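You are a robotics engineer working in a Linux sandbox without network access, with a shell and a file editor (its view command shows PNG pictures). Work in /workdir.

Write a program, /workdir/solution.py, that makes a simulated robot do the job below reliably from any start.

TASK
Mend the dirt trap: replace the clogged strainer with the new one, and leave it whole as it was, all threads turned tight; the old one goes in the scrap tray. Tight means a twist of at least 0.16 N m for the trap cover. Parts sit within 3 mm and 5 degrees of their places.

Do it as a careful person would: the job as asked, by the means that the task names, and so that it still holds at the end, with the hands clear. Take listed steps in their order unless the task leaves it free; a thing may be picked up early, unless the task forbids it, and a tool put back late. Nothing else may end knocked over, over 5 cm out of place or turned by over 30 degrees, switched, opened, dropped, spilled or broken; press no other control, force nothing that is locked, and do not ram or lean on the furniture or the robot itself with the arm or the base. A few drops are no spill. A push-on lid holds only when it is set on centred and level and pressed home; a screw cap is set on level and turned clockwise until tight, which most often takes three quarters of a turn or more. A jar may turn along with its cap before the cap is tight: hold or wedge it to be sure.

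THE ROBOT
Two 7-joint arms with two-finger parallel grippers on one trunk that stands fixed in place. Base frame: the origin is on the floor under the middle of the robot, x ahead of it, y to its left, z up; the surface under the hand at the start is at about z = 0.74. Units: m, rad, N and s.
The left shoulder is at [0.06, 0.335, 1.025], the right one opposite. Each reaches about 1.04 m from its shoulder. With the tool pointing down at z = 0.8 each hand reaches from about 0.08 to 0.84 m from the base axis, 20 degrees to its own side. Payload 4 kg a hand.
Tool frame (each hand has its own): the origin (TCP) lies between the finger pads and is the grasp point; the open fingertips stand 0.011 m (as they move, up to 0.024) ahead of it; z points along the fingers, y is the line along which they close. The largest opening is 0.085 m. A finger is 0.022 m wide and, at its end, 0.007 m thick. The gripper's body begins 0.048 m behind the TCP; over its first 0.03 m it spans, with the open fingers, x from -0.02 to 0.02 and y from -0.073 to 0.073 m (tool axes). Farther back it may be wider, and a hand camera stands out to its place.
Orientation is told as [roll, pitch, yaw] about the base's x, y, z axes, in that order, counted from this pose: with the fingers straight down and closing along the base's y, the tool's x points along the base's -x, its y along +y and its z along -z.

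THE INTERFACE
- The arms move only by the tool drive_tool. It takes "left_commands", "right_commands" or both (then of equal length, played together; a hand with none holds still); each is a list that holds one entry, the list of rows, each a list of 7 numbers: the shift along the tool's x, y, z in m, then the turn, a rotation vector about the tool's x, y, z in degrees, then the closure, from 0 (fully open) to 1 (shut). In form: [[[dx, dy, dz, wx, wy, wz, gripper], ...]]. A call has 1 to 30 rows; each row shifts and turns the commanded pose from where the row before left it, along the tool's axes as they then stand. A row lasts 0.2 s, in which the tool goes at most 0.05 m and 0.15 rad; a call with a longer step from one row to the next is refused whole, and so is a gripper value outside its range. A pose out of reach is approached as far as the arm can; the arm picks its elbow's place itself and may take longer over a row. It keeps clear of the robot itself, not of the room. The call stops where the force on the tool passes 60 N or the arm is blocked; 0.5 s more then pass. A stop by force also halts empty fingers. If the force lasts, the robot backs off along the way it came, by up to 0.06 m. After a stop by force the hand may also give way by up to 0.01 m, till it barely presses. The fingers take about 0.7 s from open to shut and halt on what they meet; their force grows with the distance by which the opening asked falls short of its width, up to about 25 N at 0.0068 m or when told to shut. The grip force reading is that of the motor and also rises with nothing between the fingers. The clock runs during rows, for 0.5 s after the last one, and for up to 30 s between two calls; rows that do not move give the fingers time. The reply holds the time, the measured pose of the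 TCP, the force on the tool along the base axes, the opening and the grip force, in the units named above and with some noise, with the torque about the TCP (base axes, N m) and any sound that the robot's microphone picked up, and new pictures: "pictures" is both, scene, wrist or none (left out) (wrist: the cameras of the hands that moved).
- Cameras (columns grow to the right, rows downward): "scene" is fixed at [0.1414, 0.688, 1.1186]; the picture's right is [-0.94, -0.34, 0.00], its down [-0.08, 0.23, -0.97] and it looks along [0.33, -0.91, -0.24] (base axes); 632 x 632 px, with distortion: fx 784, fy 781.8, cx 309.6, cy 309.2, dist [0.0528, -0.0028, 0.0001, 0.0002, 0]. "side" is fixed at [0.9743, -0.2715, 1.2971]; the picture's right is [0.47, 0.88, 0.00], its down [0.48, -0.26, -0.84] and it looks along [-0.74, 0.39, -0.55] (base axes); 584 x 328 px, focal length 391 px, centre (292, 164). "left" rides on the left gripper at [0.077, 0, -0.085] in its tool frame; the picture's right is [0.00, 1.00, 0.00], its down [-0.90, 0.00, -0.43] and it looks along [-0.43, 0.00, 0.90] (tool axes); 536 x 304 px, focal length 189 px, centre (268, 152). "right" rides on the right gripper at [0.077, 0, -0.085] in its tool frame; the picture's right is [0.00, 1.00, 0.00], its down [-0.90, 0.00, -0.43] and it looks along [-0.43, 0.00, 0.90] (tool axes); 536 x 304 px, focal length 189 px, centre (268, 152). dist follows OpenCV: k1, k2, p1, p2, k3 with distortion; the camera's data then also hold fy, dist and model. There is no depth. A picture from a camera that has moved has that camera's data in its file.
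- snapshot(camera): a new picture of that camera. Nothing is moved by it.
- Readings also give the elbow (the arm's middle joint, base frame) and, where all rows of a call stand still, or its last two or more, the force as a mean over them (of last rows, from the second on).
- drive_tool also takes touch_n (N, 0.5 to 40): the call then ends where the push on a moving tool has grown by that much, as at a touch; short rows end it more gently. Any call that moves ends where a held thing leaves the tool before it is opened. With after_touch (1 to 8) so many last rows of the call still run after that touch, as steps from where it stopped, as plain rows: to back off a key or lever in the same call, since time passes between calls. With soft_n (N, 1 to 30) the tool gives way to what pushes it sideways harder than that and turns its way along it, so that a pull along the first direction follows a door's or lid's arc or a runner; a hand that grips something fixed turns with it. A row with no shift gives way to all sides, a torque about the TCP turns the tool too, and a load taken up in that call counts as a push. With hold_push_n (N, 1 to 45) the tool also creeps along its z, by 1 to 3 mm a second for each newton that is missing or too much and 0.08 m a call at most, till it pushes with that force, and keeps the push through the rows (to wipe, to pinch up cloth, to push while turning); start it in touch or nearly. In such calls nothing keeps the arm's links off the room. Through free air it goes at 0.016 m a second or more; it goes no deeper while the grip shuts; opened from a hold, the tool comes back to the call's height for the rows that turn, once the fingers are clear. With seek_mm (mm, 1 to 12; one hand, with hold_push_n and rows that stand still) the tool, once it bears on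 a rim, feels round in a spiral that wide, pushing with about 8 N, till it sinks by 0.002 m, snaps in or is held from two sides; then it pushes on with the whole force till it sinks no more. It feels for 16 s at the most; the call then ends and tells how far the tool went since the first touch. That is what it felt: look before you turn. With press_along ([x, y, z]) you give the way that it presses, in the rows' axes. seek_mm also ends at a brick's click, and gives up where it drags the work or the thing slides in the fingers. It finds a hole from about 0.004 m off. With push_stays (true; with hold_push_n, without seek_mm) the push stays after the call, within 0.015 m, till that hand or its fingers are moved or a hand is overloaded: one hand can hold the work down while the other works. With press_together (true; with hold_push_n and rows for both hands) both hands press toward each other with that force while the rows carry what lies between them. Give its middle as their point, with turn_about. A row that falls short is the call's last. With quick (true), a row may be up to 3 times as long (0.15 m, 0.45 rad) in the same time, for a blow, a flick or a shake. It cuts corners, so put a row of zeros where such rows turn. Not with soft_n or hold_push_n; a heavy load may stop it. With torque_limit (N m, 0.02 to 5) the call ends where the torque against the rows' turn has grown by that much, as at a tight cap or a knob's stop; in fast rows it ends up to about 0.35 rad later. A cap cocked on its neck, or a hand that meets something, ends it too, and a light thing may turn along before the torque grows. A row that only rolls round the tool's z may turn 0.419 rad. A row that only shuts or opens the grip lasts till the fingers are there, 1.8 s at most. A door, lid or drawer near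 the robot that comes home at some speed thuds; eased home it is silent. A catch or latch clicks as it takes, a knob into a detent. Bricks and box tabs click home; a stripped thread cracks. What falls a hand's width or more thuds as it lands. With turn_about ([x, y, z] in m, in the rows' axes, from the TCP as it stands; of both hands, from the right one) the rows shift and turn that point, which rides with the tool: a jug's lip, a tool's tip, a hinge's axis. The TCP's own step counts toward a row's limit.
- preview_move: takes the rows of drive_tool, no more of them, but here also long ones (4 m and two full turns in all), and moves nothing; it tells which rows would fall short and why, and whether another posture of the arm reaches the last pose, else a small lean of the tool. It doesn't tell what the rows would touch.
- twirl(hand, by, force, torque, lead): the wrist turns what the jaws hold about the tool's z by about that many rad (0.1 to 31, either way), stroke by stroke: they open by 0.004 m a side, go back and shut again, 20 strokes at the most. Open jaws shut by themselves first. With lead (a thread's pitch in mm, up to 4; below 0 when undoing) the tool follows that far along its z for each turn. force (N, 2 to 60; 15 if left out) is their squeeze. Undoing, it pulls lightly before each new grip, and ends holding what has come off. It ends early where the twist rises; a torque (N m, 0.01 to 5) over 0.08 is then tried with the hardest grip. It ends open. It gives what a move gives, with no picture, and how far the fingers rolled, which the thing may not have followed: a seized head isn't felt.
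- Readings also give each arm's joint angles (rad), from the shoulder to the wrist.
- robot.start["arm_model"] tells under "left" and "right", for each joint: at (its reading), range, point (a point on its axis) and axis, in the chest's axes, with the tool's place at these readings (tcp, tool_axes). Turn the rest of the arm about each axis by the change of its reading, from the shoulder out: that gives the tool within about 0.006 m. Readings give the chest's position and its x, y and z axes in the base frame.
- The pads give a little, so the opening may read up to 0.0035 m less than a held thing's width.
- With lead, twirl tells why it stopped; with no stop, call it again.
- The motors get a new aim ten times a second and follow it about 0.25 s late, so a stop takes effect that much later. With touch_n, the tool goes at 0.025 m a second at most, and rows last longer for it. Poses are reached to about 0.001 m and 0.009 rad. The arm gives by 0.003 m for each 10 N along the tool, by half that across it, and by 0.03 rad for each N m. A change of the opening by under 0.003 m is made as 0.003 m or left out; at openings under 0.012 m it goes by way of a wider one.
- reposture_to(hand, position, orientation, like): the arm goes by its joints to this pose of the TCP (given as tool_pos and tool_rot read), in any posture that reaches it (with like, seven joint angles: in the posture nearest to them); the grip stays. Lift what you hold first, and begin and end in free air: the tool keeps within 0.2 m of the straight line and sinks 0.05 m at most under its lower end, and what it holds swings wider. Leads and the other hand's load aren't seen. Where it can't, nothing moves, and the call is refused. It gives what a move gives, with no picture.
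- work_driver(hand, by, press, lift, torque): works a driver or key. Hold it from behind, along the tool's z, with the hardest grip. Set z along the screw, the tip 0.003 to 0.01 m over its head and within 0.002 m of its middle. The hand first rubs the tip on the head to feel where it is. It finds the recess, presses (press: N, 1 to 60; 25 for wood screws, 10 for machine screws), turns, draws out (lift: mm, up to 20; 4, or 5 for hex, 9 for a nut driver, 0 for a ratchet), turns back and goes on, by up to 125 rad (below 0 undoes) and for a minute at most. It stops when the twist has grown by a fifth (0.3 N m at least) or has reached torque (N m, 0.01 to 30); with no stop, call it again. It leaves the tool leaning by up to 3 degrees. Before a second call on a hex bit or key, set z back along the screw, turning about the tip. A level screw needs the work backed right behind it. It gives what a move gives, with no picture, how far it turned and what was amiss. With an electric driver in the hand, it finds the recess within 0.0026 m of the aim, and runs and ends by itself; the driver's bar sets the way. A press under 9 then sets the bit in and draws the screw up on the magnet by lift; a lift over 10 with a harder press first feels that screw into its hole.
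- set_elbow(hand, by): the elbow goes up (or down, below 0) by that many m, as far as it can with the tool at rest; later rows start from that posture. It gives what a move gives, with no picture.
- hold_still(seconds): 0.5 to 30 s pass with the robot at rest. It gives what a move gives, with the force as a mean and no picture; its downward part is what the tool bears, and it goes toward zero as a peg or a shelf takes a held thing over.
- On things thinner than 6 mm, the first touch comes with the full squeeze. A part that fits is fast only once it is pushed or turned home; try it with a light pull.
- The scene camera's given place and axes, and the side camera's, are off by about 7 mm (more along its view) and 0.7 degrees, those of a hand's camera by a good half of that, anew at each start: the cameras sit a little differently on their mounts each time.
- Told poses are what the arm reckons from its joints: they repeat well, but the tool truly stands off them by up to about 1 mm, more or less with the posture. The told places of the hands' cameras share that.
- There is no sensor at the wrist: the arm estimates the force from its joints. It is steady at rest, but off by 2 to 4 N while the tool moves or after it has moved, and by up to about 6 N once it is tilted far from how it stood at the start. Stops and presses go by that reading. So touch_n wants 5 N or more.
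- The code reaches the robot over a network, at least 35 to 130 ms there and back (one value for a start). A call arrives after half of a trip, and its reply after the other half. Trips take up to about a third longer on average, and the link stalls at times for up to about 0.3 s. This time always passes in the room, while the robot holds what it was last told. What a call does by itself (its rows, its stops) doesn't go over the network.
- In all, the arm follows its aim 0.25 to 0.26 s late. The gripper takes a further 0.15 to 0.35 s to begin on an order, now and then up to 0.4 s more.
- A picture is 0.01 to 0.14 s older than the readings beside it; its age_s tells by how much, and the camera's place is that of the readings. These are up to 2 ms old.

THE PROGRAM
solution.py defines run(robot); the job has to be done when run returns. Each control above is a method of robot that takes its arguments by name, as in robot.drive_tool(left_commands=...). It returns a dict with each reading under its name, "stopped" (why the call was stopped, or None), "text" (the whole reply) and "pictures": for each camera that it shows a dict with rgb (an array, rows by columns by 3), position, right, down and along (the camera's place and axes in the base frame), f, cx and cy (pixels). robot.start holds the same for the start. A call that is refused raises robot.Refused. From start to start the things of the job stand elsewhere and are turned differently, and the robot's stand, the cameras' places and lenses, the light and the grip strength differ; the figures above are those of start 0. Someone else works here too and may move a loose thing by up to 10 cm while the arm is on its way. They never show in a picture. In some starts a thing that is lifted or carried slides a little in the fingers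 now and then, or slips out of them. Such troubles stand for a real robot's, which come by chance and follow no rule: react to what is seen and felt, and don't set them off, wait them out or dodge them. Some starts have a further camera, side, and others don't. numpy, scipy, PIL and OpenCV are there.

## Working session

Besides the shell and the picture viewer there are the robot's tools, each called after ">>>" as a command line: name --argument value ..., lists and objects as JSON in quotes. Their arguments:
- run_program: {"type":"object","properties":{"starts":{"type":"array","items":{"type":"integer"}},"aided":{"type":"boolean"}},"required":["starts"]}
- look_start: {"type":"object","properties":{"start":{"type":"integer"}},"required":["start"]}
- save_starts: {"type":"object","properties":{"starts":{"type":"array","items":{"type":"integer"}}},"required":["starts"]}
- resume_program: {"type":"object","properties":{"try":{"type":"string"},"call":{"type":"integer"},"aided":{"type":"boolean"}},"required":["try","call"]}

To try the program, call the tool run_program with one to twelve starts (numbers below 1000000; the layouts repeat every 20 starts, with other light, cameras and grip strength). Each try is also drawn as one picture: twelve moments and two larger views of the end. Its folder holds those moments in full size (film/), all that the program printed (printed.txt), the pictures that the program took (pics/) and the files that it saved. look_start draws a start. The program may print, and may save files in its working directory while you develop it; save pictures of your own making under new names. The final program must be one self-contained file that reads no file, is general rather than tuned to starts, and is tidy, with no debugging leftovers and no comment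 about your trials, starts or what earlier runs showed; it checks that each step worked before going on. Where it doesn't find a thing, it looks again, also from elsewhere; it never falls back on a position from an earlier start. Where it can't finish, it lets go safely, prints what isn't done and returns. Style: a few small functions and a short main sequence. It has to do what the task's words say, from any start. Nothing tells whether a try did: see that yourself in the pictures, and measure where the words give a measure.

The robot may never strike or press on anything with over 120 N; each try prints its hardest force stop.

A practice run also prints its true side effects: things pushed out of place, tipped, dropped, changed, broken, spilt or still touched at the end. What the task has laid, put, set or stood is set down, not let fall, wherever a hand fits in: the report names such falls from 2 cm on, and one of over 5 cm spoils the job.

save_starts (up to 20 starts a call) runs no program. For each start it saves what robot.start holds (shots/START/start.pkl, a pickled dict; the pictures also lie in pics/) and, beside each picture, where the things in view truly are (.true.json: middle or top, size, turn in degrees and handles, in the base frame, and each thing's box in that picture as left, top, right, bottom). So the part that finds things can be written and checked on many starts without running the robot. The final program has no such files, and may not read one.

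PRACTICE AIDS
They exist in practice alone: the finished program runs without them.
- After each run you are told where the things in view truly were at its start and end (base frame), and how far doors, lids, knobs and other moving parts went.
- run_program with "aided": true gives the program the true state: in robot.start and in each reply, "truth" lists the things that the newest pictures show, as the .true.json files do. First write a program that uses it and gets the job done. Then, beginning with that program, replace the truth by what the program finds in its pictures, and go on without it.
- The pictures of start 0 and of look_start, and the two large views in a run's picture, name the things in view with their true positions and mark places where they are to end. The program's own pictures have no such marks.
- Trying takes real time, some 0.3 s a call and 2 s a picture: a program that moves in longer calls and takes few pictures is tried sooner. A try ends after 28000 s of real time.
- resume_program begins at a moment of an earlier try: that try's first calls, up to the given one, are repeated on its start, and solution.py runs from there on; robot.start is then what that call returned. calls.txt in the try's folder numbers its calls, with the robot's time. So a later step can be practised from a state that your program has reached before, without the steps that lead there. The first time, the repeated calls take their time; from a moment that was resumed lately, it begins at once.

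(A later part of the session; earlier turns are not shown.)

```bash
cd /workdir && ls && cat main.py
```

```text
base1.py
base2.py
base3.py
col.py
crop.py
crop2.py
dump.py
exp1.py
exp2.py
hand1.py
lib0.py
lib1.py
lib2.py
logsheet.py
main.py
masks.py
mont.py
pics
runs
sheet.py
shots
showlog.py
sight1.py
solution.py
spy.py
start0
t1.py
t2.py
t3.py
t4.pkl
t4.py
t5.py
t5.txt
tq.py
vis0.py
"""Mend the dirt trap: cover off, clogged strainer to the scrap tray, new strainer in, cover on tight.

One arm does the job, guided by its hand camera. Lengths are in m, angles in rad, places in the base frame.
"""
from collections import namedtuple

import cv2
import numpy as np
from numpy.linalg import norm
from scipy.ndimage import map_coordinates
from scipy.optimize import least_squares
from scipy.spatial import KDTree
from scipy.spatial.transform import Rotation

BENCH = 0.74
LOW, HIGH = BENCH + 0.122, BENCH + 0.22  # heights for carrying and close looks, and for wide looks
SHUT = BENCH + 0.05  # foot of the cover when it is screwed home
PITCH = 0.002  # of the cover's thread
TWIST = 0.25  # N m, with a margin over the 0.16 that counts as tight
PINCH = 0.011  # from the TCP to the part of the pads that grips
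TRIES = 10

CIRCLE = np.array([[np.cos(a), np.sin(a)] for a in np.radians(range(0, 360, 5))])
GRID = np.mgrid[-0.4:0.4:0.004, -0.4:0.4:0.004].reshape(2, -1).T


def rings(*sizes):
    """Points on level circles, each given by its radius and height."""
    return np.vstack([np.c_[radius * CIRCLE, np.full(len(CIRCLE), z)] for radius, z in sizes])


# grip: where the pads go, over its foot; seat: where its foot rests in the trap; body: its outline about its middle
Part = namedtuple("Part", "name colour radius height grip seat body")
COVER = Part("cover", "blue", 0.025, 0.044, 0.021, BENCH + 0.056,
             rings((0.0246, -0.022), (0.0246, 0.019), (0.0216, 0.022)))
OLD = Part("clogged strainer", "brown", 0.015, 0.056, 0.047, BENCH + 0.03, rings((0.014, -0.027), (0.014, 0.027)))
NEW = OLD._replace(name="new strainer", colour="silver", body=rings((0.0115, -0.027), (0.0115, 0.027)))
BORE = rings((0.0122, 0.0273))

# pose: "fitted" in the trap, "standing", "upturned" or "lying"; axis: the heading of a lying part
Sighting = namedtuple("Sighting", "misfit xy foot pose axis")


class Stuck(Exception):
    """The job cannot go on."""


class Mishap(Exception):
    """A part was missed or lost, so it has to be looked for again."""


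def wrap(angle, period=2 * np.pi):
    return (angle + period / 2) % period - period / 2


def way(heading):
    return np.array([np.cos(heading), np.sin(heading)]).T


# ---------------------------------------------------------------- seeing

def outlines(mask):
    """The outer contours of a mask's blobs, largest first."""
    mask = cv2.morphologyEx(mask.astype(np.uint8), cv2.MORPH_OPEN, np.ones((3, 3)))
    contours = cv2.findContours(mask, cv2.RETR_LIST, cv2.CHAIN_APPROX_NONE)[0]
    return sorted((c[:, 0] for c in contours if cv2.contourArea(c, True) < -40), key=cv2.contourArea, reverse=True)


def extent(pixels):
    """How far an outline reaches in each direction of the picture."""
    return (pixels @ CIRCLE.T).max(axis=0)


class View:
    """A hand camera's picture, sorted into colours, with its geometry."""

    def __init__(self, picture, mount):
        self.picture, self.centre = picture, np.array([picture["cx"], picture["cy"]])
        self.remount(mount)
        rgb = cv2.GaussianBlur(picture["rgb"].astype(np.float32), (0, 0), 0.6)
        hue, sat, val = cv2.split(cv2.cvtColor(rgb, cv2.COLOR_RGB2HSV))
        green = (hue > 70) & (hue < 185) & (sat > 0.06)
        usual_sat, usual_val = (np.median(x[green] if green.any() else x) for x in (sat, val))
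        val = val / usual_val
        green &= (sat > 0.45 * usual_sat) & (val > 0.5)
        bench = np.zeros(green.shape, np.uint8)
        for blob in outlines(green)[:1]:
            cv2.fillConvexPoly(bench, cv2.convexHull(blob), 1)
        self.masks = dict(green=green, bench=bench, black=val < 0.25, dark=val < 0.4, bright=val > 0.75,
                          blue=(abs(hue - 220) < 25) & (sat > 0.28),
                          red=(abs(hue - 178) > 170) & (sat > 0.25) & (val > 0.4),
                          brown=(abs(hue - 23) < 12) & (sat > 0.25),
                          silver=(bench > 0) & ~green & (sat < 0.2) & (val > 0.65))

    def remount(self, mount):
        """Corrects the camera's told place by a shift and a turn in its own axes."""
        axes = np.array([self.picture[name] for name in ("right", "down", "along")]).T
        self.eye = self.picture["position"] + axes @ mount[:3]
        self.axes = axes @ Rotation.from_rotvec(mount[3:6]).as_matrix()
        return self

    def pixels(self, points):
        seen = (points - self.eye) @ self.axes
        return self.centre + self.picture["f"] * seen[:, :2] / np.maximum(seen[:, 2:], 1e-3)

    def unproject(self, pixel, z):
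        ray = self.axes @ np.r_[(pixel - self.centre) / self.picture["f"], 1]
        return self.eye + ray * (z - self.eye[2]) / ray[2]

    def shows(self, colour, places, z):
        pixels = self.pixels(np.c_[places, np.full(len(places), z)])
        return map_coordinates(self.masks[colour], pixels.T[::-1], order=0) > 0

    def share(self, colour, xy, z, radius):
        """The share of a level circle that shows this colour."""
        return self.shows(colour, xy + radius * CIRCLE, z).mean()

    def clearance(self, places, colour, heights):
        """How far places are from anything that does not show this colour at these heights."""
        grid = self.eye[:2] + GRID
        free = np.all([self.shows(colour, grid, z) for z in heights], axis=0)
        return KDTree(grid[~free]).query(places)[0]


def match(view, blob, shape, start, ways=np.eye(3)[:2], axis=None):
    """Slides a shape along two ways, and turns a lying one, till it covers a blob: misfit, middle, axis."""
    def gaps(x):
        body = shape if axis is None else Rotation.from_euler("yz", [np.pi / 2, axis + x[3]]).apply(shape)
        return np.r_[extent(view.pixels(body + start + x[:2] @ ways)) + x[2] - seen, 3 * x[2]]

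    seen, size = extent(blob), np.ptp(blob, axis=0).mean()
    if abs(gaps(np.zeros(4)).mean()) > 0.15 * size:
        return np.inf, start, axis
    best = least_squares(gaps, np.zeros(4), x_scale=[1e-3, 1e-3, 1, 0.05], max_nfev=30)
    return best.fun.std() / (0.5 + 0.012 * size), start + best.x[:2] @ ways, (axis or 0) + best.x[3]


def on_end(view, part, trap):
    """Sightings of a part on its end: the cover by its outline, a strainer by its bore and its rim's colour."""
    shape, colours = (part.body, ["blue"]) if part is COVER else (BORE, ["black", "dark"])
    x, y = trap - view.eye[:2]
    up_and_across = np.array([[0, 0, 1], [-y, x, 0] / np.hypot(x, y)])
    for blob in (blob for colour in colours for blob in outlines(view.masks[colour])):
        misfit, middle, _ = match(view, blob, shape, np.r_[trap, part.seat + part.height / 2], up_and_across)
        foot, pose = middle[2] - part.height / 2, "fitted"
        if misfit > 1.5 or norm(middle[:2] - trap) > 0.006 or not -0.012 < foot - part.seat < 0.036:
            start = view.unproject(blob.mean(axis=0), BENCH + part.height / 2 + shape[:, 2].mean())
            misfit, middle, _ = match(view, blob, shape, np.r_[start[:2], BENCH + part.height / 2])
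            foot, pose = BENCH, "standing"
        xy, top = middle[:2], foot + part.height
        if part is COVER:
            yield Sighting(misfit, xy, foot, pose if view.share("bright", xy, top, 0.01) > 0.6 else "upturned", 0)
        elif (view.share("brown", xy, top, 0.0138) > 0.5) == (part is OLD):
            yield Sighting(misfit, xy, foot, pose, 0)


def on_side(view, part, trap):
    """Sightings of a lying part. The trap's mouth, which is brown too, is left out."""
    mouth = view.pixels(np.array([[*trap, COVER.seat]]))[0]
    for blob in outlines(view.masks[part.colour]):
        if cv2.pointPolygonTest(cv2.convexHull(blob), mouth, False) < 0:
            start = view.unproject(blob.mean(axis=0), BENCH + part.radius)
            for axis in np.radians(range(0, 180, 45)):
                misfit, middle, axis = match(view, blob, part.body, start, axis=axis)
                yield Sighting(misfit / 1.3, middle[:2], BENCH, "lying", axis)


def sight(view, part, trap):
    """The best sighting of a part over the bench or the tray, or None."""
    found = [seen for seen in (*on_end(view, part, trap), *on_side(view, part, trap)) if seen.misfit < 1
             and view.share("bench", seen.xy, BENCH, 0.03) + view.share("red", seen.xy, BENCH, 0.03) > 0.4]
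    return min(found, key=lambda seen: seen.misfit, default=None)


# ---------------------------------------------------------------- moving

def tool_axes(pose):
    return Rotation.from_euler("xyz", pose[3:] + [0, 0, np.pi]).as_matrix() @ np.diag([-1, 1, -1])


def tcp(pose):
    return pose[:3] - PINCH * tool_axes(pose)[:, 2]


class Hand:
    """One arm. A pose is the pinch's x, y, z, the roll, the lean toward the heading, and the camera's heading."""

    def __init__(self, robot, side):
        self.robot, self.side, self.reply = robot, side, robot.start
        self.sign = 1 if side == "right" else -1
        self.shoulder = np.array([0.06, -0.335 * self.sign])
        self.mount, self.closure, self.aim = np.zeros(6), 0.0, self.pose()

    def read(self, name):
        return self.reply[f"{self.side}_{name}"]

    def outward(self, place):
        x, y = place[:2] - self.shoulder
        return np.arctan2(y, x)

    def lean_for(self, xy):
        """The lean that brings a far place within reach."""
        return float(np.clip((norm(xy - self.shoulder) - 0.69) / 0.3, 0, 0.6))

    def pose(self):
        pose = np.r_[self.read("tool_pos"), self.read("tool_rot")]
        wrist = self.outward(pose) + self.sign * self.read("joint angles")[6]
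        pose[5] = wrist + wrap(pose[5] - np.pi - wrist)
        pose[:3] += PINCH * tool_axes(pose)[:, 2]
        return pose

    def swing_to(self, x, y, z):
        """Goes by the joints to a posture with the wrist in the middle of its range."""
        heading = self.outward(np.array([x, y]))
        self.reply = self.robot.reposture_to(hand=self.side, position=[x, y, z + PINCH],
                                             orientation=[0, 0, wrap(heading + np.pi)],
                                             like=[self.sign * heading, 0.7, 0, 1.5, 0, 1.0, 0])
        self.aim = self.pose()

    def drive(self, rows, **options):
        rows = [[*map(float, row), self.closure] for row in rows]
        self.reply = self.robot.drive_tool(**{f"{self.side}_commands": [rows]}, **options)
        return not self.reply["stopped"] and "out of reach" not in self.reply["text"]

    def move(self, xy=None, z=None, heading=None, lean=None, step=0.03, turn=0.14, **options):
        """Moves in a straight line, keeping what is not given, and tells whether it got there."""
        goal, rows = self.aim.copy(), []
        for index, value in ((slice(2), xy), (2, z), (slice(3, 5), None if lean is None else (0, lean)), (5, heading)):
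            goal[index] = goal[index] if value is None else value
        count = int(max(norm((goal - self.aim)[:3]) / step, abs(goal - self.aim)[3:].sum() / turn)) + 1
        path = np.linspace(self.aim, goal, count + 1)
        for a, b in zip(path, path[1:]):
            spin = Rotation.from_matrix(tool_axes(a).T @ tool_axes(b)).as_rotvec(degrees=True)
            rows.append(np.r_[(tcp(b) - tcp(a)) @ tool_axes(a), spin])
        arrived = all(self.drive(rows[first:first + 30], **options) for first in range(0, count, 30))
        trust = 1 if not arrived else 0.4 if self.closure < 1 else 0  # in the reading, against the goal
        self.aim = goal + trust * (self.pose() - goal)
        return arrived

    def carry(self, part, *goal, **options):
        arrived = self.move(*goal, **options)
        self.check(part)
        return arrived

    def check(self, part):
        if abs(self.read("grip_width") - 2 * part.radius) > 0.005 or "left the tool" in self.reply["text"]:
            raise Mishap(f"the {part.name} is not in the fingers")

    def open(self, width):
        self.closure = max(0.0, 1 - (width + 0.028) / 0.085)
        self.drive(np.zeros((1, 6)))

    def shut(self, part):
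        self.closure = 1.0
        self.drive(np.zeros((1, 6)))
        self.check(part)

    def view(self):
        return View(self.robot.snapshot(camera=self.side)["pictures"][self.side], self.mount)

    def look(self, xy, z, twist=0.0):
        lean = self.lean_for(xy)
        if self.aim[2] < LOW - 0.005:
            self.move(z=LOW)
        self.move(xy, z, self.outward(xy) + (0 if lean else twist), lean)
        return self.view()

    def looks(self, near, heights=(LOW, HIGH)):
        """Views of a place and their twists: from above, turned both ways, then from all around."""
        poses = [(near, z, 0) for z in heights] + [(near, HIGH, twist) for twist in (1.6, -1.6, 2.6)]
        poses += [(near + 0.2 * side, HIGH, twist) for twist in (0, 1.6) for side in CIRCLE[::12]]
        for xy, z, twist in poses:
            if xy is near or (xy[0] > 0.24 and 0.27 < norm(xy - self.shoulder) < 0.78):
                yield self.look(xy, z, twist), twist


# ---------------------------------------------------------------- the trap

def spot_trap(view):
    """Misfit and place of the blue blob that is most like the cover on the trap."""
    middle = SHUT + COVER.height / 2
    fits = [match(view, blob, COVER.body, view.unproject(blob.mean(axis=0), middle))
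            for blob in outlines(view.masks["blue"] & (view.masks["bench"] > 0))]
    return min(((misfit, place[:2]) for misfit, place, _ in fits), key=lambda fit: fit[0], default=(np.inf, None))


def calibrate(hand, xy):
    """Finds the trap's axis and the camera's true mount together, from views of the cover on all sides."""
    def gaps(x):
        fit = [extent(view.remount(x).pixels(body + [*x[6:8], 0])) + x[8] - seen for view, seen in covers]
        return np.r_[np.concatenate(fit) / 0.4, x[:6] / [0.003, 0.003, 0.006, 0.006, 0.006, 0.006]]

    body, covers = COVER.body + [0, 0, SHUT + COVER.height / 2], []
    for z, twist in ((HIGH, 0), (LOW, 1.8), (LOW, 0), (LOW, -1.8)):
        view = hand.look(xy, z, twist)
        expected = view.pixels(body + [*xy, 0]).mean(axis=0)
        covers += [(view, extent(blob)) for blob in outlines(view.masks["blue"])
                   if cv2.pointPolygonTest(blob, expected, False) > 0][:1]
    if len(covers) == 4:
        best = least_squares(gaps, np.r_[np.zeros(6), xy, 0], loss="soft_l1", x_scale=[1e-3] * 8 + [1])
        if abs(best.fun).mean() < 2.5:
            hand.mount = best.x[:6]
            return best.x[6:8]
    return None


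def find_trap(robot):
    """Parks the farther arm and returns the job for the nearer one."""
    hands = [Hand(robot, side) for side in ("left", "right")]
    views = [View(robot.start["pictures"][hand.side], hand.mount) for hand in hands]
    misfit, xy = min(map(spot_trap, views), key=lambda fit: fit[0])
    if misfit > 2:
        xy = np.mean([hand.aim[:2] for hand in hands], axis=0)
    hand, other = sorted(hands, key=lambda hand: norm(xy - hand.shoulder))
    other.swing_to(0.36, -0.45 * other.sign, 1.05)
    hand.swing_to(*xy.tolist(), HIGH)
    for view, _ in hand.looks(xy, [HIGH]):
        misfit, xy = spot_trap(view)
        trap = calibrate(hand, xy) if misfit < 2 else None
        if trap is not None:
            return Job(hand, trap)
    raise Stuck("the trap is not to be seen")


# ---------------------------------------------------------------- the job

class Job:
    def __init__(self, hand, trap):
        self.hand, self.trap, self.places = hand, trap, {}

    def find(self, part):
        """Looks for a part, first where it was last, and ends close above it: its sighting and that view."""
        hand = self.hand
        for view, twist in hand.looks(self.places.get(part.name, self.trap)):
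            for _ in range(5):
                seen = sight(view, part, self.trap)
                if seen is None:
                    break
                if norm(np.r_[seen.xy, LOW] - hand.aim[:3]) < 0.01:
                    self.places[part.name] = seen.xy
                    return seen, view
                view = hand.look(seen.xy, LOW, twist)
        raise Stuck(f"the {part.name} is not to be seen within reach")

    def free_place(self, ground, near):
        """A roomy place within reach, on the "green" bench or in the "red" tray."""
        least, ample, reach, heights = dict(green=(0.07, 0.12, 0.62, BENCH + np.array([0, 0.03, 0.056])),
                                            red=(0.03, 0.045, 0.85, [BENCH + 0.02]))[ground]
        for view, _ in self.hand.looks(near, [HIGH]):
            places = view.eye[:2] + GRID[::3]
            room, far = view.clearance(places, ground, heights), norm(places - self.hand.shoulder, axis=1)
            fit = (room > least) & (far > 0.3) & (far < reach)
            if fit.any():
                merit = np.minimum(room, ample) - 0.2 * norm(places - near, axis=1)
                return places[fit][merit[fit].argmax()]
        raise Stuck("there is no free place on the bench" if ground == "green" else "the tray is not to be seen")

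    def take(self, part, seen, target):
        """Grips a part from above, watching that it stays put. Returns the grip's height over the ground."""
        hand, outward = self.hand, self.hand.outward(seen.xy)
        lean = max(hand.lean_for(seen.xy), hand.lean_for(target))
        grip, top = (max(part.radius, 0.019), 2 * part.radius) if seen.pose == "lying" else (part.grip, part.height)
        hand.open(2 * part.radius)
        view = hand.look(seen.xy, LOW)
        if seen.pose == "lying":
            heading = outward + hand.sign + wrap(seen.axis - outward - hand.sign, np.pi)
        elif lean or seen.pose == "fitted":
            heading = outward
        else:
            twists = np.linspace(-1.5, 1.5, 21)
            fingers = seen.xy + np.array([[[1]], [[-1]]]) * (part.radius + 0.025) * way(outward + twists + np.pi / 2)
            room = view.clearance(fingers, "green", [BENCH + grip]).min(axis=0)
            heading = outward + twists[(np.minimum(room, 0.02) - 0.003 * abs(twists)).argmax()]
        hand.move(heading=heading, lean=lean if heading == outward else 0)
        hand.move(seen.xy, seen.foot + top + 0.025, step=0.015)
        again = sight(hand.view(), part, self.trap)
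        if again is None or norm(again.xy - seen.xy) > 0.005:
            raise Mishap(f"the {part.name} has moved")
        hand.move(again.xy)
        hand.move(again.xy, seen.foot + grip, step=0.005, touch_n=10)
        hand.shut(part)
        return hand.pose()[2] - seen.foot

    def unscrew(self, seen):
        """Turns the cover back stroke by stroke until it comes along with a light pull."""
        hand, outward, z = self.hand, self.hand.outward(self.trap), seen.foot + COVER.grip
        hand.open(2 * COVER.radius)
        hand.look(self.trap, LOW, -1.4)
        for _ in range(12):
            hand.move(self.trap, z, lean=0, step=0.01)
            hand.shut(COVER)
            z = min(z + 2.8 * PITCH / (2 * np.pi), COVER.seat + COVER.grip)
            hand.carry(COVER, z=z, heading=outward + 1.4, turn=0.3)
            before = hand.pose()[2]
            hand.carry(COVER, z=z + 0.004)
            if hand.pose()[2] - before > 0.003:
                return COVER.grip
            hand.move(z=z)
            hand.open(2 * COVER.radius)
            hand.move(heading=outward - 1.4, turn=0.3)
        raise Stuck("the cover does not come off")

    def lower(self, part, z, seek=False):
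        """Lowers the held part until it rests, and tells whether that is at about this height of the pinch."""
        hand = self.hand
        hand.carry(part, z=z + 0.012, step=0.005, touch_n=8)
        for _ in range(3):
            touched = not hand.carry(part, z=z - 0.008, step=0.002, touch_n=6)
            if hand.pose()[2] < z + 0.003:
                break
            if seek:
                hand.drive(np.zeros((5, 6)), hold_push_n=8, seek_mm=6)
                hand.aim = hand.pose()
        return touched and hand.pose()[2] < z + 0.012

    def put(self, part, grip, ground, place, twist=0.0):
        """Carries the held part to a place on the ground, or into the trap, and lets go once it rests there."""
        hand = self.hand
        for _ in range(3):
            hand.carry(part, z=LOW, step=0.015)
            hand.carry(part, place, LOW, hand.outward(place) + twist)
            floor = dict(trap=part.seat, green=BENCH, red=BENCH + 0.004)[ground]
            clear = ground == "trap" or hand.view().share(ground, place, floor, 0.02) > 0.7
            if clear and self.lower(part, floor + grip, seek=ground == "trap"):
                self.places[part.name] = place
                hand.open(2 * part.radius)
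                hand.move(z=LOW, step=0.015)
                return
            ground = "green" if ground == "trap" else ground
            place = self.free_place(ground, place)
        raise Stuck(f"the {part.name} cannot be set down")

    def tip(self, part, seen):
        """Moves a fallen part into the open, then turns it a quarter turn with a leaning grip."""
        hand, across = self.hand, self.hand.sign * np.pi / 2
        place = self.free_place("green", seen.xy)
        self.put(part, self.take(part, seen, place), "green", place, across)
        seen, _ = self.find(part)
        heading, lying = hand.outward(seen.xy) + across, seen.pose == "lying"
        heading += wrap(seen.axis - heading, np.pi) if lying else 0
        hand.move(seen.xy, LOW, heading, 0.87)
        hand.move(z=BENCH + (max(part.radius, 0.019) if lying else part.height / 2), step=0.005, touch_n=10)
        hand.shut(part)
        hand.carry(part, z=BENCH + 0.045)
        hand.carry(part, lean=0.87 - np.pi / 2)
        self.lower(part, BENCH + (part.height / 2 if lying else part.radius))
        hand.open(2 * part.radius)
        hand.move(z=LOW, step=0.015)

    def arrived(self, part, ground, seen, view):
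        if ground == "trap":
            return seen.pose == "fitted" and seen.foot < part.seat + 0.004
        red, green = (view.share(colour, seen.xy, BENCH + 0.01, 0.024) for colour in ("red", "green"))
        return seen.pose != "fitted" and (ground == "green" or red > 2 * green + 0.1)

    def bring(self, part, ground):
        """Brings a part from wherever it is to the "green" bench, the "red" tray or the "trap"."""
        hand = self.hand
        for _ in range(TRIES):
            seen, view = self.find(part)
            if self.arrived(part, ground, seen, view):
                return
            try:
                if ground == "trap" and seen.pose in ("lying", "upturned"):
                    self.tip(part, seen)
                    continue
                place = self.trap if ground == "trap" else self.free_place(ground, self.trap)
                screwed = part is COVER and seen.pose == "fitted"
                self.put(part, self.unscrew(seen) if screwed else self.take(part, seen, place), ground, place)
            except Mishap as mishap:
                print(f"Trying again: {mishap}.")
                self.places[part.name] = hand.aim[:2]
                let_go(hand)
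        raise Stuck(f"the {part.name} did not get to its place")

    def tighten(self):
        """Screws the cover down until the twist is reached with the cover back at its first height."""
        hand, tight = self.hand, False
        for _ in range(6):
            seen, _ = self.find(COVER)
            if seen.pose != "fitted":
                self.bring(COVER, "trap")
            elif tight and seen.foot < SHUT + 0.001:
                return
            else:
                hand.move(self.trap, seen.foot + COVER.grip, hand.outward(self.trap), 0, step=0.01)
                hand.move(self.trap, seen.foot + COVER.grip, hand.outward(self.trap), 0)
                hand.reply = hand.robot.twirl(hand=hand.side, by=25, force=30, lead=1000 * PITCH, torque=TWIST)
                hand.aim, tight = hand.pose(), "rose to the torque" in hand.reply["text"]
                hand.open(2 * COVER.radius)
        raise Stuck("the cover does not tighten")


def let_go(hand):
    """Sets down what the hand still holds, opens it and draws it up."""
    width = hand.read("grip_width")
    if hand.closure == 1 and hand.read("grasp_force") > 10 and width > 0.01:
        hand.move(z=BENCH + 0.015, step=0.002, touch_n=6)
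        hand.open(width)
    hand.move(z=max(LOW, hand.aim[2]), step=0.015)
    hand.open(2 * COVER.radius)


def run(robot):
    steps = [("take the cover off", lambda: job.bring(COVER, "green")),
             ("put the clogged strainer in the scrap tray", lambda: job.bring(OLD, "red")),
             ("fit the new strainer", lambda: job.bring(NEW, "trap")),
             ("set the cover on", lambda: job.bring(COVER, "trap")),
             ("tighten the cover", lambda: job.tighten())]
    job = None
    try:
        job = find_trap(robot)
        while steps:
            steps[0][1]()
            steps.pop(0)
        print("The dirt trap is mended.")
    except (Stuck, robot.Refused) as trouble:
        print(f"Stopped: {trouble}. Not done: {'; '.join(name for name, _ in steps)}.")
    if job:
        let_go(job.hand)
        job.hand.move(z=HIGH)
```

```bash
cd /workdir && cat spy.py && cat t4.py && cat t5.py && cat vis0.py | head -80 && ls runs
```

```text
import pickle as _pk, builtins as _b
class Spy:
    def __init__(s, robot):
        s.r = robot; s.Refused = robot.Refused; s.start = robot.start; s.log = []; s.txt = []; s.T = {}; s.tag = ''; s.n = 0; s.last = robot.start
        s.note('start', {}, robot.start)
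    def note(s, name, args, rep):
        if 'clock' in rep: s.last = rep
        for x in rep.get('truth', []): s.T[x['name']] = x
        for k, p in rep.get('pictures', {}).items():
            s.log.append(dict(tag=s.tag, n=s.n, cam=k, pic=p, truth=dict(s.T), state={a: b for a, b in s.last.items() if a not in ('pictures', 'truth', 'text', 'arm_model')}))
        side = args.get('hand') or ('left' if 'left_commands' in args else 'right' if 'right_commands' in args else None)
        line = '%d %s %s %s' % (s.n, s.tag, name, {k: v for k, v in args.items() if 'commands' not in k and k not in ('hand', 'like', 'position', 'orientation')})
        if side and 'clock' in rep:
            g = lambda k: rep[side + '_' + k]
            line += ' t%s %s %s %s F%s Tz%s q%s w%s/%s' % (rep['clock'], side[0], g('tool_pos'), g('tool_rot'), g('contact_force'), g('ft_torque')[2], np.round(g('joint angles'), 1).tolist(), g('grip_width'), g('grasp_force'))
            extra = [x for x in rep['text'].split('\n') if not x.startswith(('left_', 'right_', 'clock', 'chest')) and 'joints allow' not in x and 'picture' not in x]
            if extra: line += '\n      ' + ' | '.join(extra)[:400]
        s.txt.append(line)
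    def __getattr__(s, name):
        def call(**args):
            s.n += 1; rep = getattr(s.r, name)(**args); s.note(name, args, rep); return rep
        return call
    def say(s, *a):
        s.txt.append('>>> ' + ' '.join(map(str, a))); _b.print(*a)
_run = run
def run(robot):
    spy = Spy(robot); globals()['print'] = spy.say; globals()['SPY'] = spy
    try: _run(spy)
    except Exception:
        import traceback; spy.say(traceback.format_exc()[-400:])
    _pk.dump(spy.log, open('log.pkl', 'wb')); open('log.txt', 'w').write('\n'.join(spy.txt))
import sys,glob,pickle,time,importlib
from main import *
import main,vis0
np.set_printoptions(linewidth=250,suppress=True)
NAMES={'cover':'trap cover','clogged strainer':'clogged strainer','new strainer':'new strainer'}
class Fake:
    def __init__(s,P): s.P=list(P); s.mount=np.zeros(6)
    def look(s,*a): return View(s.P.pop(0),s.mount)
def do(d):
    out=[]
    L=vis0.load(d); E=[e for e in L if e['tag']=='calib']
    tc=np.array(L[3]['truth']['trap cover']['centre'][:2])
    if len(E)>4: E=[E[i] for i in (0,1,5,6)]
    h=Fake(e['pic'] for e in E); trap=calibrate(h,tc) if E else tc
    for k,e in enumerate(L):
        if e['cam'] not in('left','right') or e['tag']=='start' or e.get('n')==0: continue
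        v=View(e['pic'],h.mount)
        for part in (COVER,OLD,NEW):
            t0=time.time(); s=sight(v,part,trap); dt=time.time()-t0
            t=e['truth'].get(NAMES[part.name])
            if t is None: t=dict(centre=[*tc,0.798],tilt=0,foot_top_z=[0.77,0])
            c=np.array(t['centre']); u=v.pixels(c[None]+[0,0,0.02])[0]
            lying=45<t['tilt']<135
            rest=min(abs(t['foot_top_z'][0]-z) for z in(0.738,0.744,part.seat,0.79))<0.0035 or (lying and abs(c[2]-part.radius-0.742)<0.004)
            pose='lying' if lying else 'fitted' if norm(c[:2]-tc)<0.005 else 'upturned' if t['tilt']>135 and part is COVER else 'standing'
            under=norm(np.array(e['state'][e['cam']+'_tool_pos'][:2])-c[:2])<0.012
            held=e['state'][e['cam']+'_grasp_force']>10
            covered=pose=='fitted' and part is not COVER and norm(np.array(e['truth']['trap cover']['centre'][:2])-tc)<0.01
            vis=rest and not covered and not(held and under) and (under or 40<u[0]<496 and 30<u[1]<165)
            out.append(dict(d=d,k=k,tag=e['tag'],part=part.name,vis=vis,under=under,rest=rest,pose=pose,u=u,dt=dt,z=e['state'][e['cam']+'_tool_pos'][2],
                s=s and (round(s.misfit,2),(s.xy-c[:2]-(trap-tc))*1e3,round((s.foot-t['foot_top_z'][0])*1e3,1),s.pose)))
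    return out
if __name__=='__main__':
    from multiprocessing import Pool
    with Pool(2) as p: out=sum(p.map(do,sorted(sum((glob.glob('runs/%s_*'%a) for a in sys.argv[1:]),[]))),[])
    pickle.dump(out,open('t4.pkl','wb'))
import pickle,numpy as np,sys
from numpy.linalg import norm
np.set_printoptions(linewidth=250,suppress=True,precision=2)
O=pickle.load(open('t4.pkl','rb'))
print('time',np.percentile([o['dt'] for o in O],[50,90,100]))
ok=lambda o:o['s'] and norm(o['s'][1])<8 and o['s'][3]==o['pose']
for part in('cover','clogged strainer','new strainer'):
  for pose in('fitted','standing','upturned','lying'):
   for under in (True,False):
    A=[o for o in O if o['part']==part and o['vis'] and o['pose']==pose and o['under']==under]
    G=[o for o in A if ok(o)]
    if not A: continue
    print(part,pose,'under' if under else 'aside',len(G),'of',len(A),'misfit',np.percentile([o['s'][0] for o in G] or [0],[50,90,100]),'err',np.percentile([norm(o['s'][1]) for o in G] or [0],[50,90,100]),'dz',np.percentile([o['s'][2] for o in G] or [0],[0,50,100]))
    for o in [o for o in A if not ok(o)][:8 if under else 3]: print('     miss',o['d'][5:],o['k'],o['tag'],o['z'],o['u'].round(),o['s'])
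  for o in O:
    if o['part']==part and o['s'] and norm(o['s'][1])>25 and o['rest']: print('     FALSE',o['d'][5:],o['k'],o['tag'],o['s'])
import numpy as np, cv2, pickle, glob
from scipy.ndimage import map_coordinates, gaussian_filter1d
from scipy.optimize import least_squares
from scipy.spatial.transform import Rotation as Rot
ANG=np.linspace(0,2*np.pi,72,endpoint=False); CIRCLE=np.c_[np.cos(ANG),np.sin(ANG)]
def rings(spec): return np.vstack([np.c_[r*CIRCLE,np.full(len(CIRCLE),z)] for r,z in spec])
class View:
    def __init__(s,pic,fix=np.zeros(6)):
        s.pic=pic; s.rgb=pic['rgb'].astype(np.float32); s.set(fix)
    def set(s,fix):
        p=s.pic; A=np.array([p['right'],p['down'],p['along']]).T
        s.at=np.array(p['position'])+A@fix[:3]; s.A=A@Rot.from_rotvec(fix[3:]).as_matrix(); s.f=p['f']; s.c=np.array([p['cx'],p['cy']])
        return s
    def px(s,P):
        q=(P-s.at)@s.A; return s.c+s.f*q[...,:2]/q[...,2:]
    def onplane(s,uv,z):
        d=s.A@np.r_[(np.array(uv)-s.c)/s.f,1]; return s.at+d*(z-s.at[2])/d[2]
    def outline(s,P):
        u=s.px(P); return u[(u@CIRCLE.T).argmax(0)]
    def extent(s,P): return (s.px(P)@CIRCLE.T).max(0)
def edges(img,rim,reach=4):
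    st=np.arange(-reach,reach+.01,.1)
    at=rim[:,None]+st[:,None]*CIRCLE[:,None]
    prof=map_coordinates(img,[at[...,1],at[...,0]],order=1,mode='nearest')
    sl=-gaussian_filter1d(prof,6,order=1,mode='nearest')*10
    return (rim*CIRCLE).sum(1)+st[sl.argmax(1)],sl.max(1)
def blue(v): return v.rgb[...,2]-v.rgb[...,:2].mean(2)
def dark(v): return -v.rgb.mean(2)
def load(d): return pickle.load(open(d+'/log.pkl','rb'))
002_start0
003_start0
004_start0
005_start0
006_start0
006_start1
006_start10
006_start11
006_start2
006_start3
006_start4
006_start5
006_start6
006_start7
006_start8
006_start9
007_start11
008_start11
009_start3
010_start3
011_start1
011_start11
012_start1
012_start12
012_start13
012_start14
012_start15
012_start16
012_start17
012_start18
012_start19
012_start2
012_start20
012_start21
013_start12
013_start13
013_start16
013_start18
014_start12
014_start13
014_start15
014_start18
015_start12
015_start13
015_start15
015_start18
```

```bash
cd /workdir && cat main.py spy.py > solution.py && cat crop2.py && cat logsheet.py && cat masks.py && cat t5.txt | head -80
```

```text
import sys,glob,re
from vis0 import *
# usage: crop2.py dirs(,) tagregex thing cols half scale
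ims=[]; half=int(sys.argv[5]); s=float(sys.argv[6]); cols=int(sys.argv[4])
for d in sys.argv[1].split(','):
    for e in load('runs/'+d):
        if re.fullmatch(sys.argv[2],e['tag']) and e['cam'] in('left','right') and sys.argv[3] in e['truth'] and e['truth'][sys.argv[3]]['centre'][2]>0.7:
            v=View(e['pic']); u=v.px(np.array(e['truth'][sys.argv[3]]['centre']))
            im=cv2.getRectSubPix(e['pic']['rgb'],(2*half,2*half),tuple(map(float,np.round(u)+.5)))[:,:,::-1]
            im=cv2.resize(im,None,fx=s,fy=s,interpolation=cv2.INTER_CUBIC); cv2.putText(im,d.split('start')[-1]+' %s #%s t%s'%(e['tag'][:8],e.get('n'),e['truth'][sys.argv[3]]['tilt']),(4,14),0,0.42,(0,255,255),1); ims.append(im)
while len(ims)%cols: ims.append(np.zeros_like(ims[0]))
cv2.imwrite('pics/a.png',np.vstack([np.hstack(ims[k:k+cols]) for k in range(0,len(ims),cols)]))
import sys,pickle,cv2,numpy as np,glob
# usage: logsheet.py "glob" tag index cols scale [x0 y0 x1 y1]
def load(d): return pickle.load(open(d+'/log.pkl','rb'))
if __name__=='__main__':
    ds=sorted(glob.glob(sys.argv[1])); tag=sys.argv[2]; ix=int(sys.argv[3]); cols=int(sys.argv[4]); s=float(sys.argv[5]); box=list(map(int,sys.argv[6:10]))
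    ims=[]
    for d in ds:
        L=[e for e in load(d) if e['tag']==tag and e['cam'] in('left','right')]
        if not L: continue
        im=L[ix]['pic']['rgb'][:,:,::-1]
        if box: im=im[box[1]:box[3],box[0]:box[2]]
        im=cv2.resize(im,None,fx=s,fy=s,interpolation=cv2.INTER_CUBIC if s>1 else cv2.INTER_AREA).copy()
        cv2.putText(im,d.split('/')[-1],(4,14),0,0.45,(0,255,255),1); ims.append(im)
    while len(ims)%cols: ims.append(np.zeros_like(ims[0]))
    cv2.imwrite('pics/a.png',np.vstack([np.hstack(ims[k:k+cols]) for k in range(0,len(ims),cols)]))
import sys,vis0
from sight1 import *
# usage: masks.py cols scale x0 y0 x1 y1 run:k ...
COL=dict(green=(0,120,0),silver=(255,255,255),blue=(255,80,0),red=(0,0,255),brown=(0,140,255),dark=(200,0,200))
cols=int(sys.argv[1]); s=float(sys.argv[2]); x0,y0,x1,y1=map(int,sys.argv[3:7]); ims=[]; C={}
for a in sys.argv[7:]:
    d,k=a.split(':'); C.setdefault(d,None); C[d]=C[d] or vis0.load('runs/'+d); e=C[d][int(k)]; v=View(e['pic'],np.zeros(6)); m=np.zeros_like(e['pic']['rgb'])
    for n,c in COL.items(): m[v.masks[n]]=c
    im=np.hstack([e['pic']['rgb'][y0:y1,x0:x1,::-1],m[y0:y1,x0:x1]]); im=cv2.resize(im,None,fx=s,fy=s,interpolation=cv2.INTER_NEAREST); cv2.putText(im,a,(4,14),0,0.45,(0,255,255),1); ims.append(im)
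while len(ims)%cols: ims.append(np.zeros_like(ims[0]))
cv2.imwrite('pics/a.png',np.vstack([np.hstack(ims[k:k+cols]) for k in range(0,len(ims),cols)]))
time [0.02 0.04 0.13]
cover standing 218 of 219 misfit [0.28 0.36 0.61] err [0.89 1.62 4.28]
     miss 015_start13 54 old2 [417.  34.] [(np.float64(1.16), array([-0., -1.]), False), (np.float64(1.31), array([3., 0.]), True)]
cover lying 5 of 5 misfit [0.66 0.68 0.69] err [1.75 2.47 2.8 ]
hollow wrong [('runs/015_start12', 21), ('runs/015_start12', 22), ('runs/015_start18', 21), ('runs/015_start18', 22)]
     FALSE 011_start1 36 lost True 0.28 [  3. -17.] (0.74, None, np.False_)
     FALSE 011_start11 37 near trap cover True 0.43 [6. 6.] (0.74, None, np.False_)
     FALSE 012_start15 30 near new strainer True 0.75 [-0.  5.] (0.74, np.float64(1.6690435082429766), False)
     FALSE 012_start17 25 left clogged strainer True 0.68 [ 7. -0.] (0.74, np.float64(-0.368232857879876), False)
     FALSE 013_start16 5  False 0.97 [-0. -9.] (0.796, None, np.False_)
     FALSE 015_start13 45  True 0.91 [ 4. -0.] (0.74, np.float64(0.7947153814675804), False)
     FALSE 015_start13 57 oldtray True 0.82 [11.  8.] (0.74, np.float64(-0.47382149177879995), False)
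     FALSE 015_start13 58 oldtray True 0.92 [11.  8.] (0.74, np.float64(-0.4753272470401481), False)
     FALSE 015_start15 77 new2 True 0.95 [3. 3.] (0.74, np.float64(0.28189536838182505), False)
     FALSE 015_start15 79  True 0.85 [2. 2.] (0.74, np.float64(0.2810816986006358), False)
clogged strainer standing 151 of 187 misfit [0.36 0.53 0.64] err [1.33 3.93 7.2 ]
     miss 011_start1 12 lifted trap cover [269. 161.] []
     miss 011_start11 12 lifted trap cover [269. 160.] []
     miss 011_start11 34 low new strainer [60. 76.] [(np.float64(1.39), array([12., 17.]), True), (np.float64(1.4), array([12., 17.]), True)]
     miss 012_start1 12 lifted trap cover [269. 162.] []
     miss 012_start12 12 lifted trap cover [263. 160.] []
     miss 012_start13 12 lifted trap cover [257. 165.] []
     miss 012_start15 12 lifted trap cover [268. 159.] []
     miss 012_start17 34 low new strainer [59. 73.] [(np.float64(1.41), array([13., 17.]), True), (np.float64(1.41), array([13., 17.]), True)]
     miss 012_start17 48 low trap cover [60. 70.] [(np.float64(1.34), array([13., 17.]), True), (np.float64(1.34), array([13., 17.]), True)]
     miss 012_start18 12 lifted trap cover [268. 163.] []
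     miss 012_start19 12 lifted trap cover [268. 165.] []
     miss 012_start2 12 lifted trap cover [261. 160.] []
     miss 012_start2 25 left clogged strainer [263. 147.] []
     miss 012_start2 26 over new strainer [403. 130.] []
     miss 012_start2 27 near new strainer [430. 143.] []
     miss 012_start2 28 near new strainer [452. 153.] []
     miss 012_start2 29 near new strainer [461. 157.] []
     miss 012_start2 32 lifted new strainer [409. 132.] []
     miss 012_start20 12 lifted trap cover [272. 164.] []
     miss 012_start21 12 lifted trap cover [266. 164.] []
     miss 015_start12 9 cover0 [124. 126.] [(np.float64(0.37), array([-0., 26.]), False), (np.float64(0.54), array([ 1., -1.]), False)]
     miss 015_start12 15 cover1 [120. 123.] [(np.float64(0.29), array([ 1., 26.]), False), (np.float64(0.46), array([ 2., -0.]), False)]
     miss 015_start12 21 cover2 [120. 122.] [(np.float64(0.36), array([ 1., 26.]), False), (np.float64(0.58), array([ 1., -0.]), False)]
     miss 015_start12 27 cover3 [114. 122.] [(np.float64(0.4), array([ 1., 27.]), False), (np.float64(0.58), array([ 1., -0.]), False)]
     miss 015_start13 20  [40. 80.] [(np.float64(1.59), array([-9., 34.]), False), (np.float64(2.19), array([-14.,  58.]), True)]
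     miss 015_start18 9 cover0 [129. 129.] [(np.float64(0.28), array([-3., 26.]), False)]
     miss 015_start18 15 cover1 [128. 126.] [(np.float64(0.29), array([-3., 27.]), False), (np.float64(2.98), array([-4., 47.]), True)]
     miss 015_start18 21 cover2 [128. 130.] [(np.float64(0.35), array([-2., 27.]), False)]
     miss 015_start18 27 cover3 [122. 141.] [(np.float64(0.32), array([-5., 30.]), False), (np.float64(2.98), array([-9., 52.]), True)]
     miss 015_start18 39 empty [452.  75.] [(np.float64(1.51), array([-11., -12.]), True), (np.float64(1.51), array([-11., -12.]), True)]
     miss 015_start18 40 old0 [269. 127.] []
     miss 015_start18 41 old0 [266. 155.] []
     miss 015_start18 42 old0 [270. 153.] []
     miss 015_start18 43 old0 [269. 155.] []
     miss 015_start18 52 old2 [267. 126.] []
     miss 015_start18 53 old2 [267. 155.] []
clogged strainer lying 8 of 10 misfit [0.56 0.89 0.89] err [2.21 2.42 2.49]
     miss 015_start18 46 old1 [268. 124.] [(np.float64(1.03), array([1., 1.]), True), (np.float64(1.03), array([1., 1.]), True)]
     miss 015_start18 47 old1 [267. 149.] [(np.float64(1.03), array([ 0., -0.]), True), (np.float64(1.03), array([ 0., -0.]), True)]
     FALSE 015_start12 9 cover0 True 0.37 [-0. 26.] (0.74, None, np.True_)
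     FALSE 015_start12 15 cover1 True 0.29 [ 1. 26.] (0.74, None, np.True_)
     FALSE 015_start12 21 cover2 True 0.36 [ 1. 26.] (0.74, None, np.True_)
     FALSE 015_start12 27 cover3 True 0.4 [ 1. 27.] (0.74, None, np.True_)
     FALSE 015_start13 11 cover0 True 0.68 [11. 62.] (0.74, None, np.True_)
     FALSE 015_start13 17 cover1 True 0.66 [12. 58.] (0.74, None, np.True_)
     FALSE 015_start13 23 cover2 True 0.65 [13. 61.] (0.74, None, np.True_)
     FALSE 015_start13 29 cover3 True 0.64 [12. 60.] (0.74, None, np.True_)
     FALSE 015_start15 64 new0 True 0.92 [8. 3.] (0.74, np.float64(0.45689284013112175), False)
     FALSE 015_start18 9 cover0 True 0.28 [-3. 26.] (0.74, None, np.True_)
     FALSE 015_start18 15 cover1 True 0.29 [-3. 27.] (0.74, None, np.True_)
     FALSE 015_start18 21 cover2 True 0.35 [-2. 27.] (0.74, None, np.True_)
     FALSE 015_start18 27 cover3 True 0.32 [-5. 30.] (0.74, None, np.True_)
new strainer standing 143 of 156 misfit [0.44 0.61 0.74] err [1.06 2.19 4.33]
     miss 011_start11 45 carried trap cover [270. 162.] []
     miss 012_start1 43 carried trap cover [268. 163.] []
     miss 012_start12 43 carried trap cover [265. 160.] [(np.float64(2.79), array([-105.,   10.]), True), (np.float64(2.79), array([-105.,   10.]), True)]
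     miss 012_start15 36 over trap cover [146.  30.] []
     miss 012_start15 43 carried trap cover [266. 160.] []
     miss 012_start17 8 calib [463.  96.] [(np.float64(2.38), array([331., 213.]), True), (np.float64(2.38), array([331., 213.]), True)]
     miss 012_start17 13 carried trap cover [406. 139.] [(np.float64(1.52), array([-1., -1.]), False)]
     miss 012_start17 15 left trap cover [407. 139.] [(np.float64(1.49), array([-1., -1.]), False)]
     miss 012_start18 43 carried trap cover [267. 163.] []
     miss 012_start19 8 calib [445. 141.] [(np.float64(2.74), array([350., 135.]), True), (np.float64(2.74), array([350., 135.]), True)]
     miss 012_start19 43 carried trap cover [269. 161.] [(np.float64(2.96), array([-115.,    9.]), True), (np.float64(2.96), array([-115.,    9.]), True)]
```

>>> run_program --starts '[3,4]' --aided true

```text
start 3: the program ran to its end; ended at 325 s after 169 calls; force stops 0; side effects: none; picture: runs/016_start3/film.png
truly, at the start (base frame, m): new strainer middle [0.389, -0.03, 0.768], turned -1.0 degrees; trap cover middle [0.52, -0.09, 0.812], turned -180.0 degrees; trap scrap top [0.675, -0.05, 0.744], turned -180.0 degrees; scrap tray middle [0.675, -0.05, 0.754], turned -180.0 degrees
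truly, at the end (base frame, m): new strainer middle [0.52, -0.089, 0.798], turned -16.0 degrees; trap cover middle [0.52, -0.09, 0.812], turned 112.0 degrees; clogged strainer middle [0.656, -0.085, 0.772], turned 174.0 degrees; trap scrap top [0.675, -0.05, 0.744], turned -180.0 degrees; scrap tray middle [0.675, -0.05, 0.754], turned -180.0 degrees
The dirt trap is mended.

start 4: the program ran to its end; ended at 328 s after 171 calls; force stops 0; side effects: none; picture: runs/016_start4/film.png
truly, at the start (base frame, m): new strainer middle [0.708, -0.052, 0.768], turned 20.0 degrees; trap cover middle [0.573, -0.05, 0.812], turned -135.0 degrees; trap scrap top [0.654, 0.088, 0.744], turned -135.0 degrees; scrap tray middle [0.654, 0.088, 0.754], turned -135.0 degrees
truly, at the end (base frame, m): new strainer middle [0.573, -0.049, 0.798], turned 19.0 degrees; trap cover middle [0.573, -0.05, 0.812], turned 158.0 degrees; clogged strainer middle [0.635, 0.087, 0.772], turned -128.0 degrees; trap scrap top [0.654, 0.089, 0.744], turned -135.0 degrees; scrap tray middle [0.654, 0.089, 0.754], turned -135.0 degrees
The dirt trap is mended.
```

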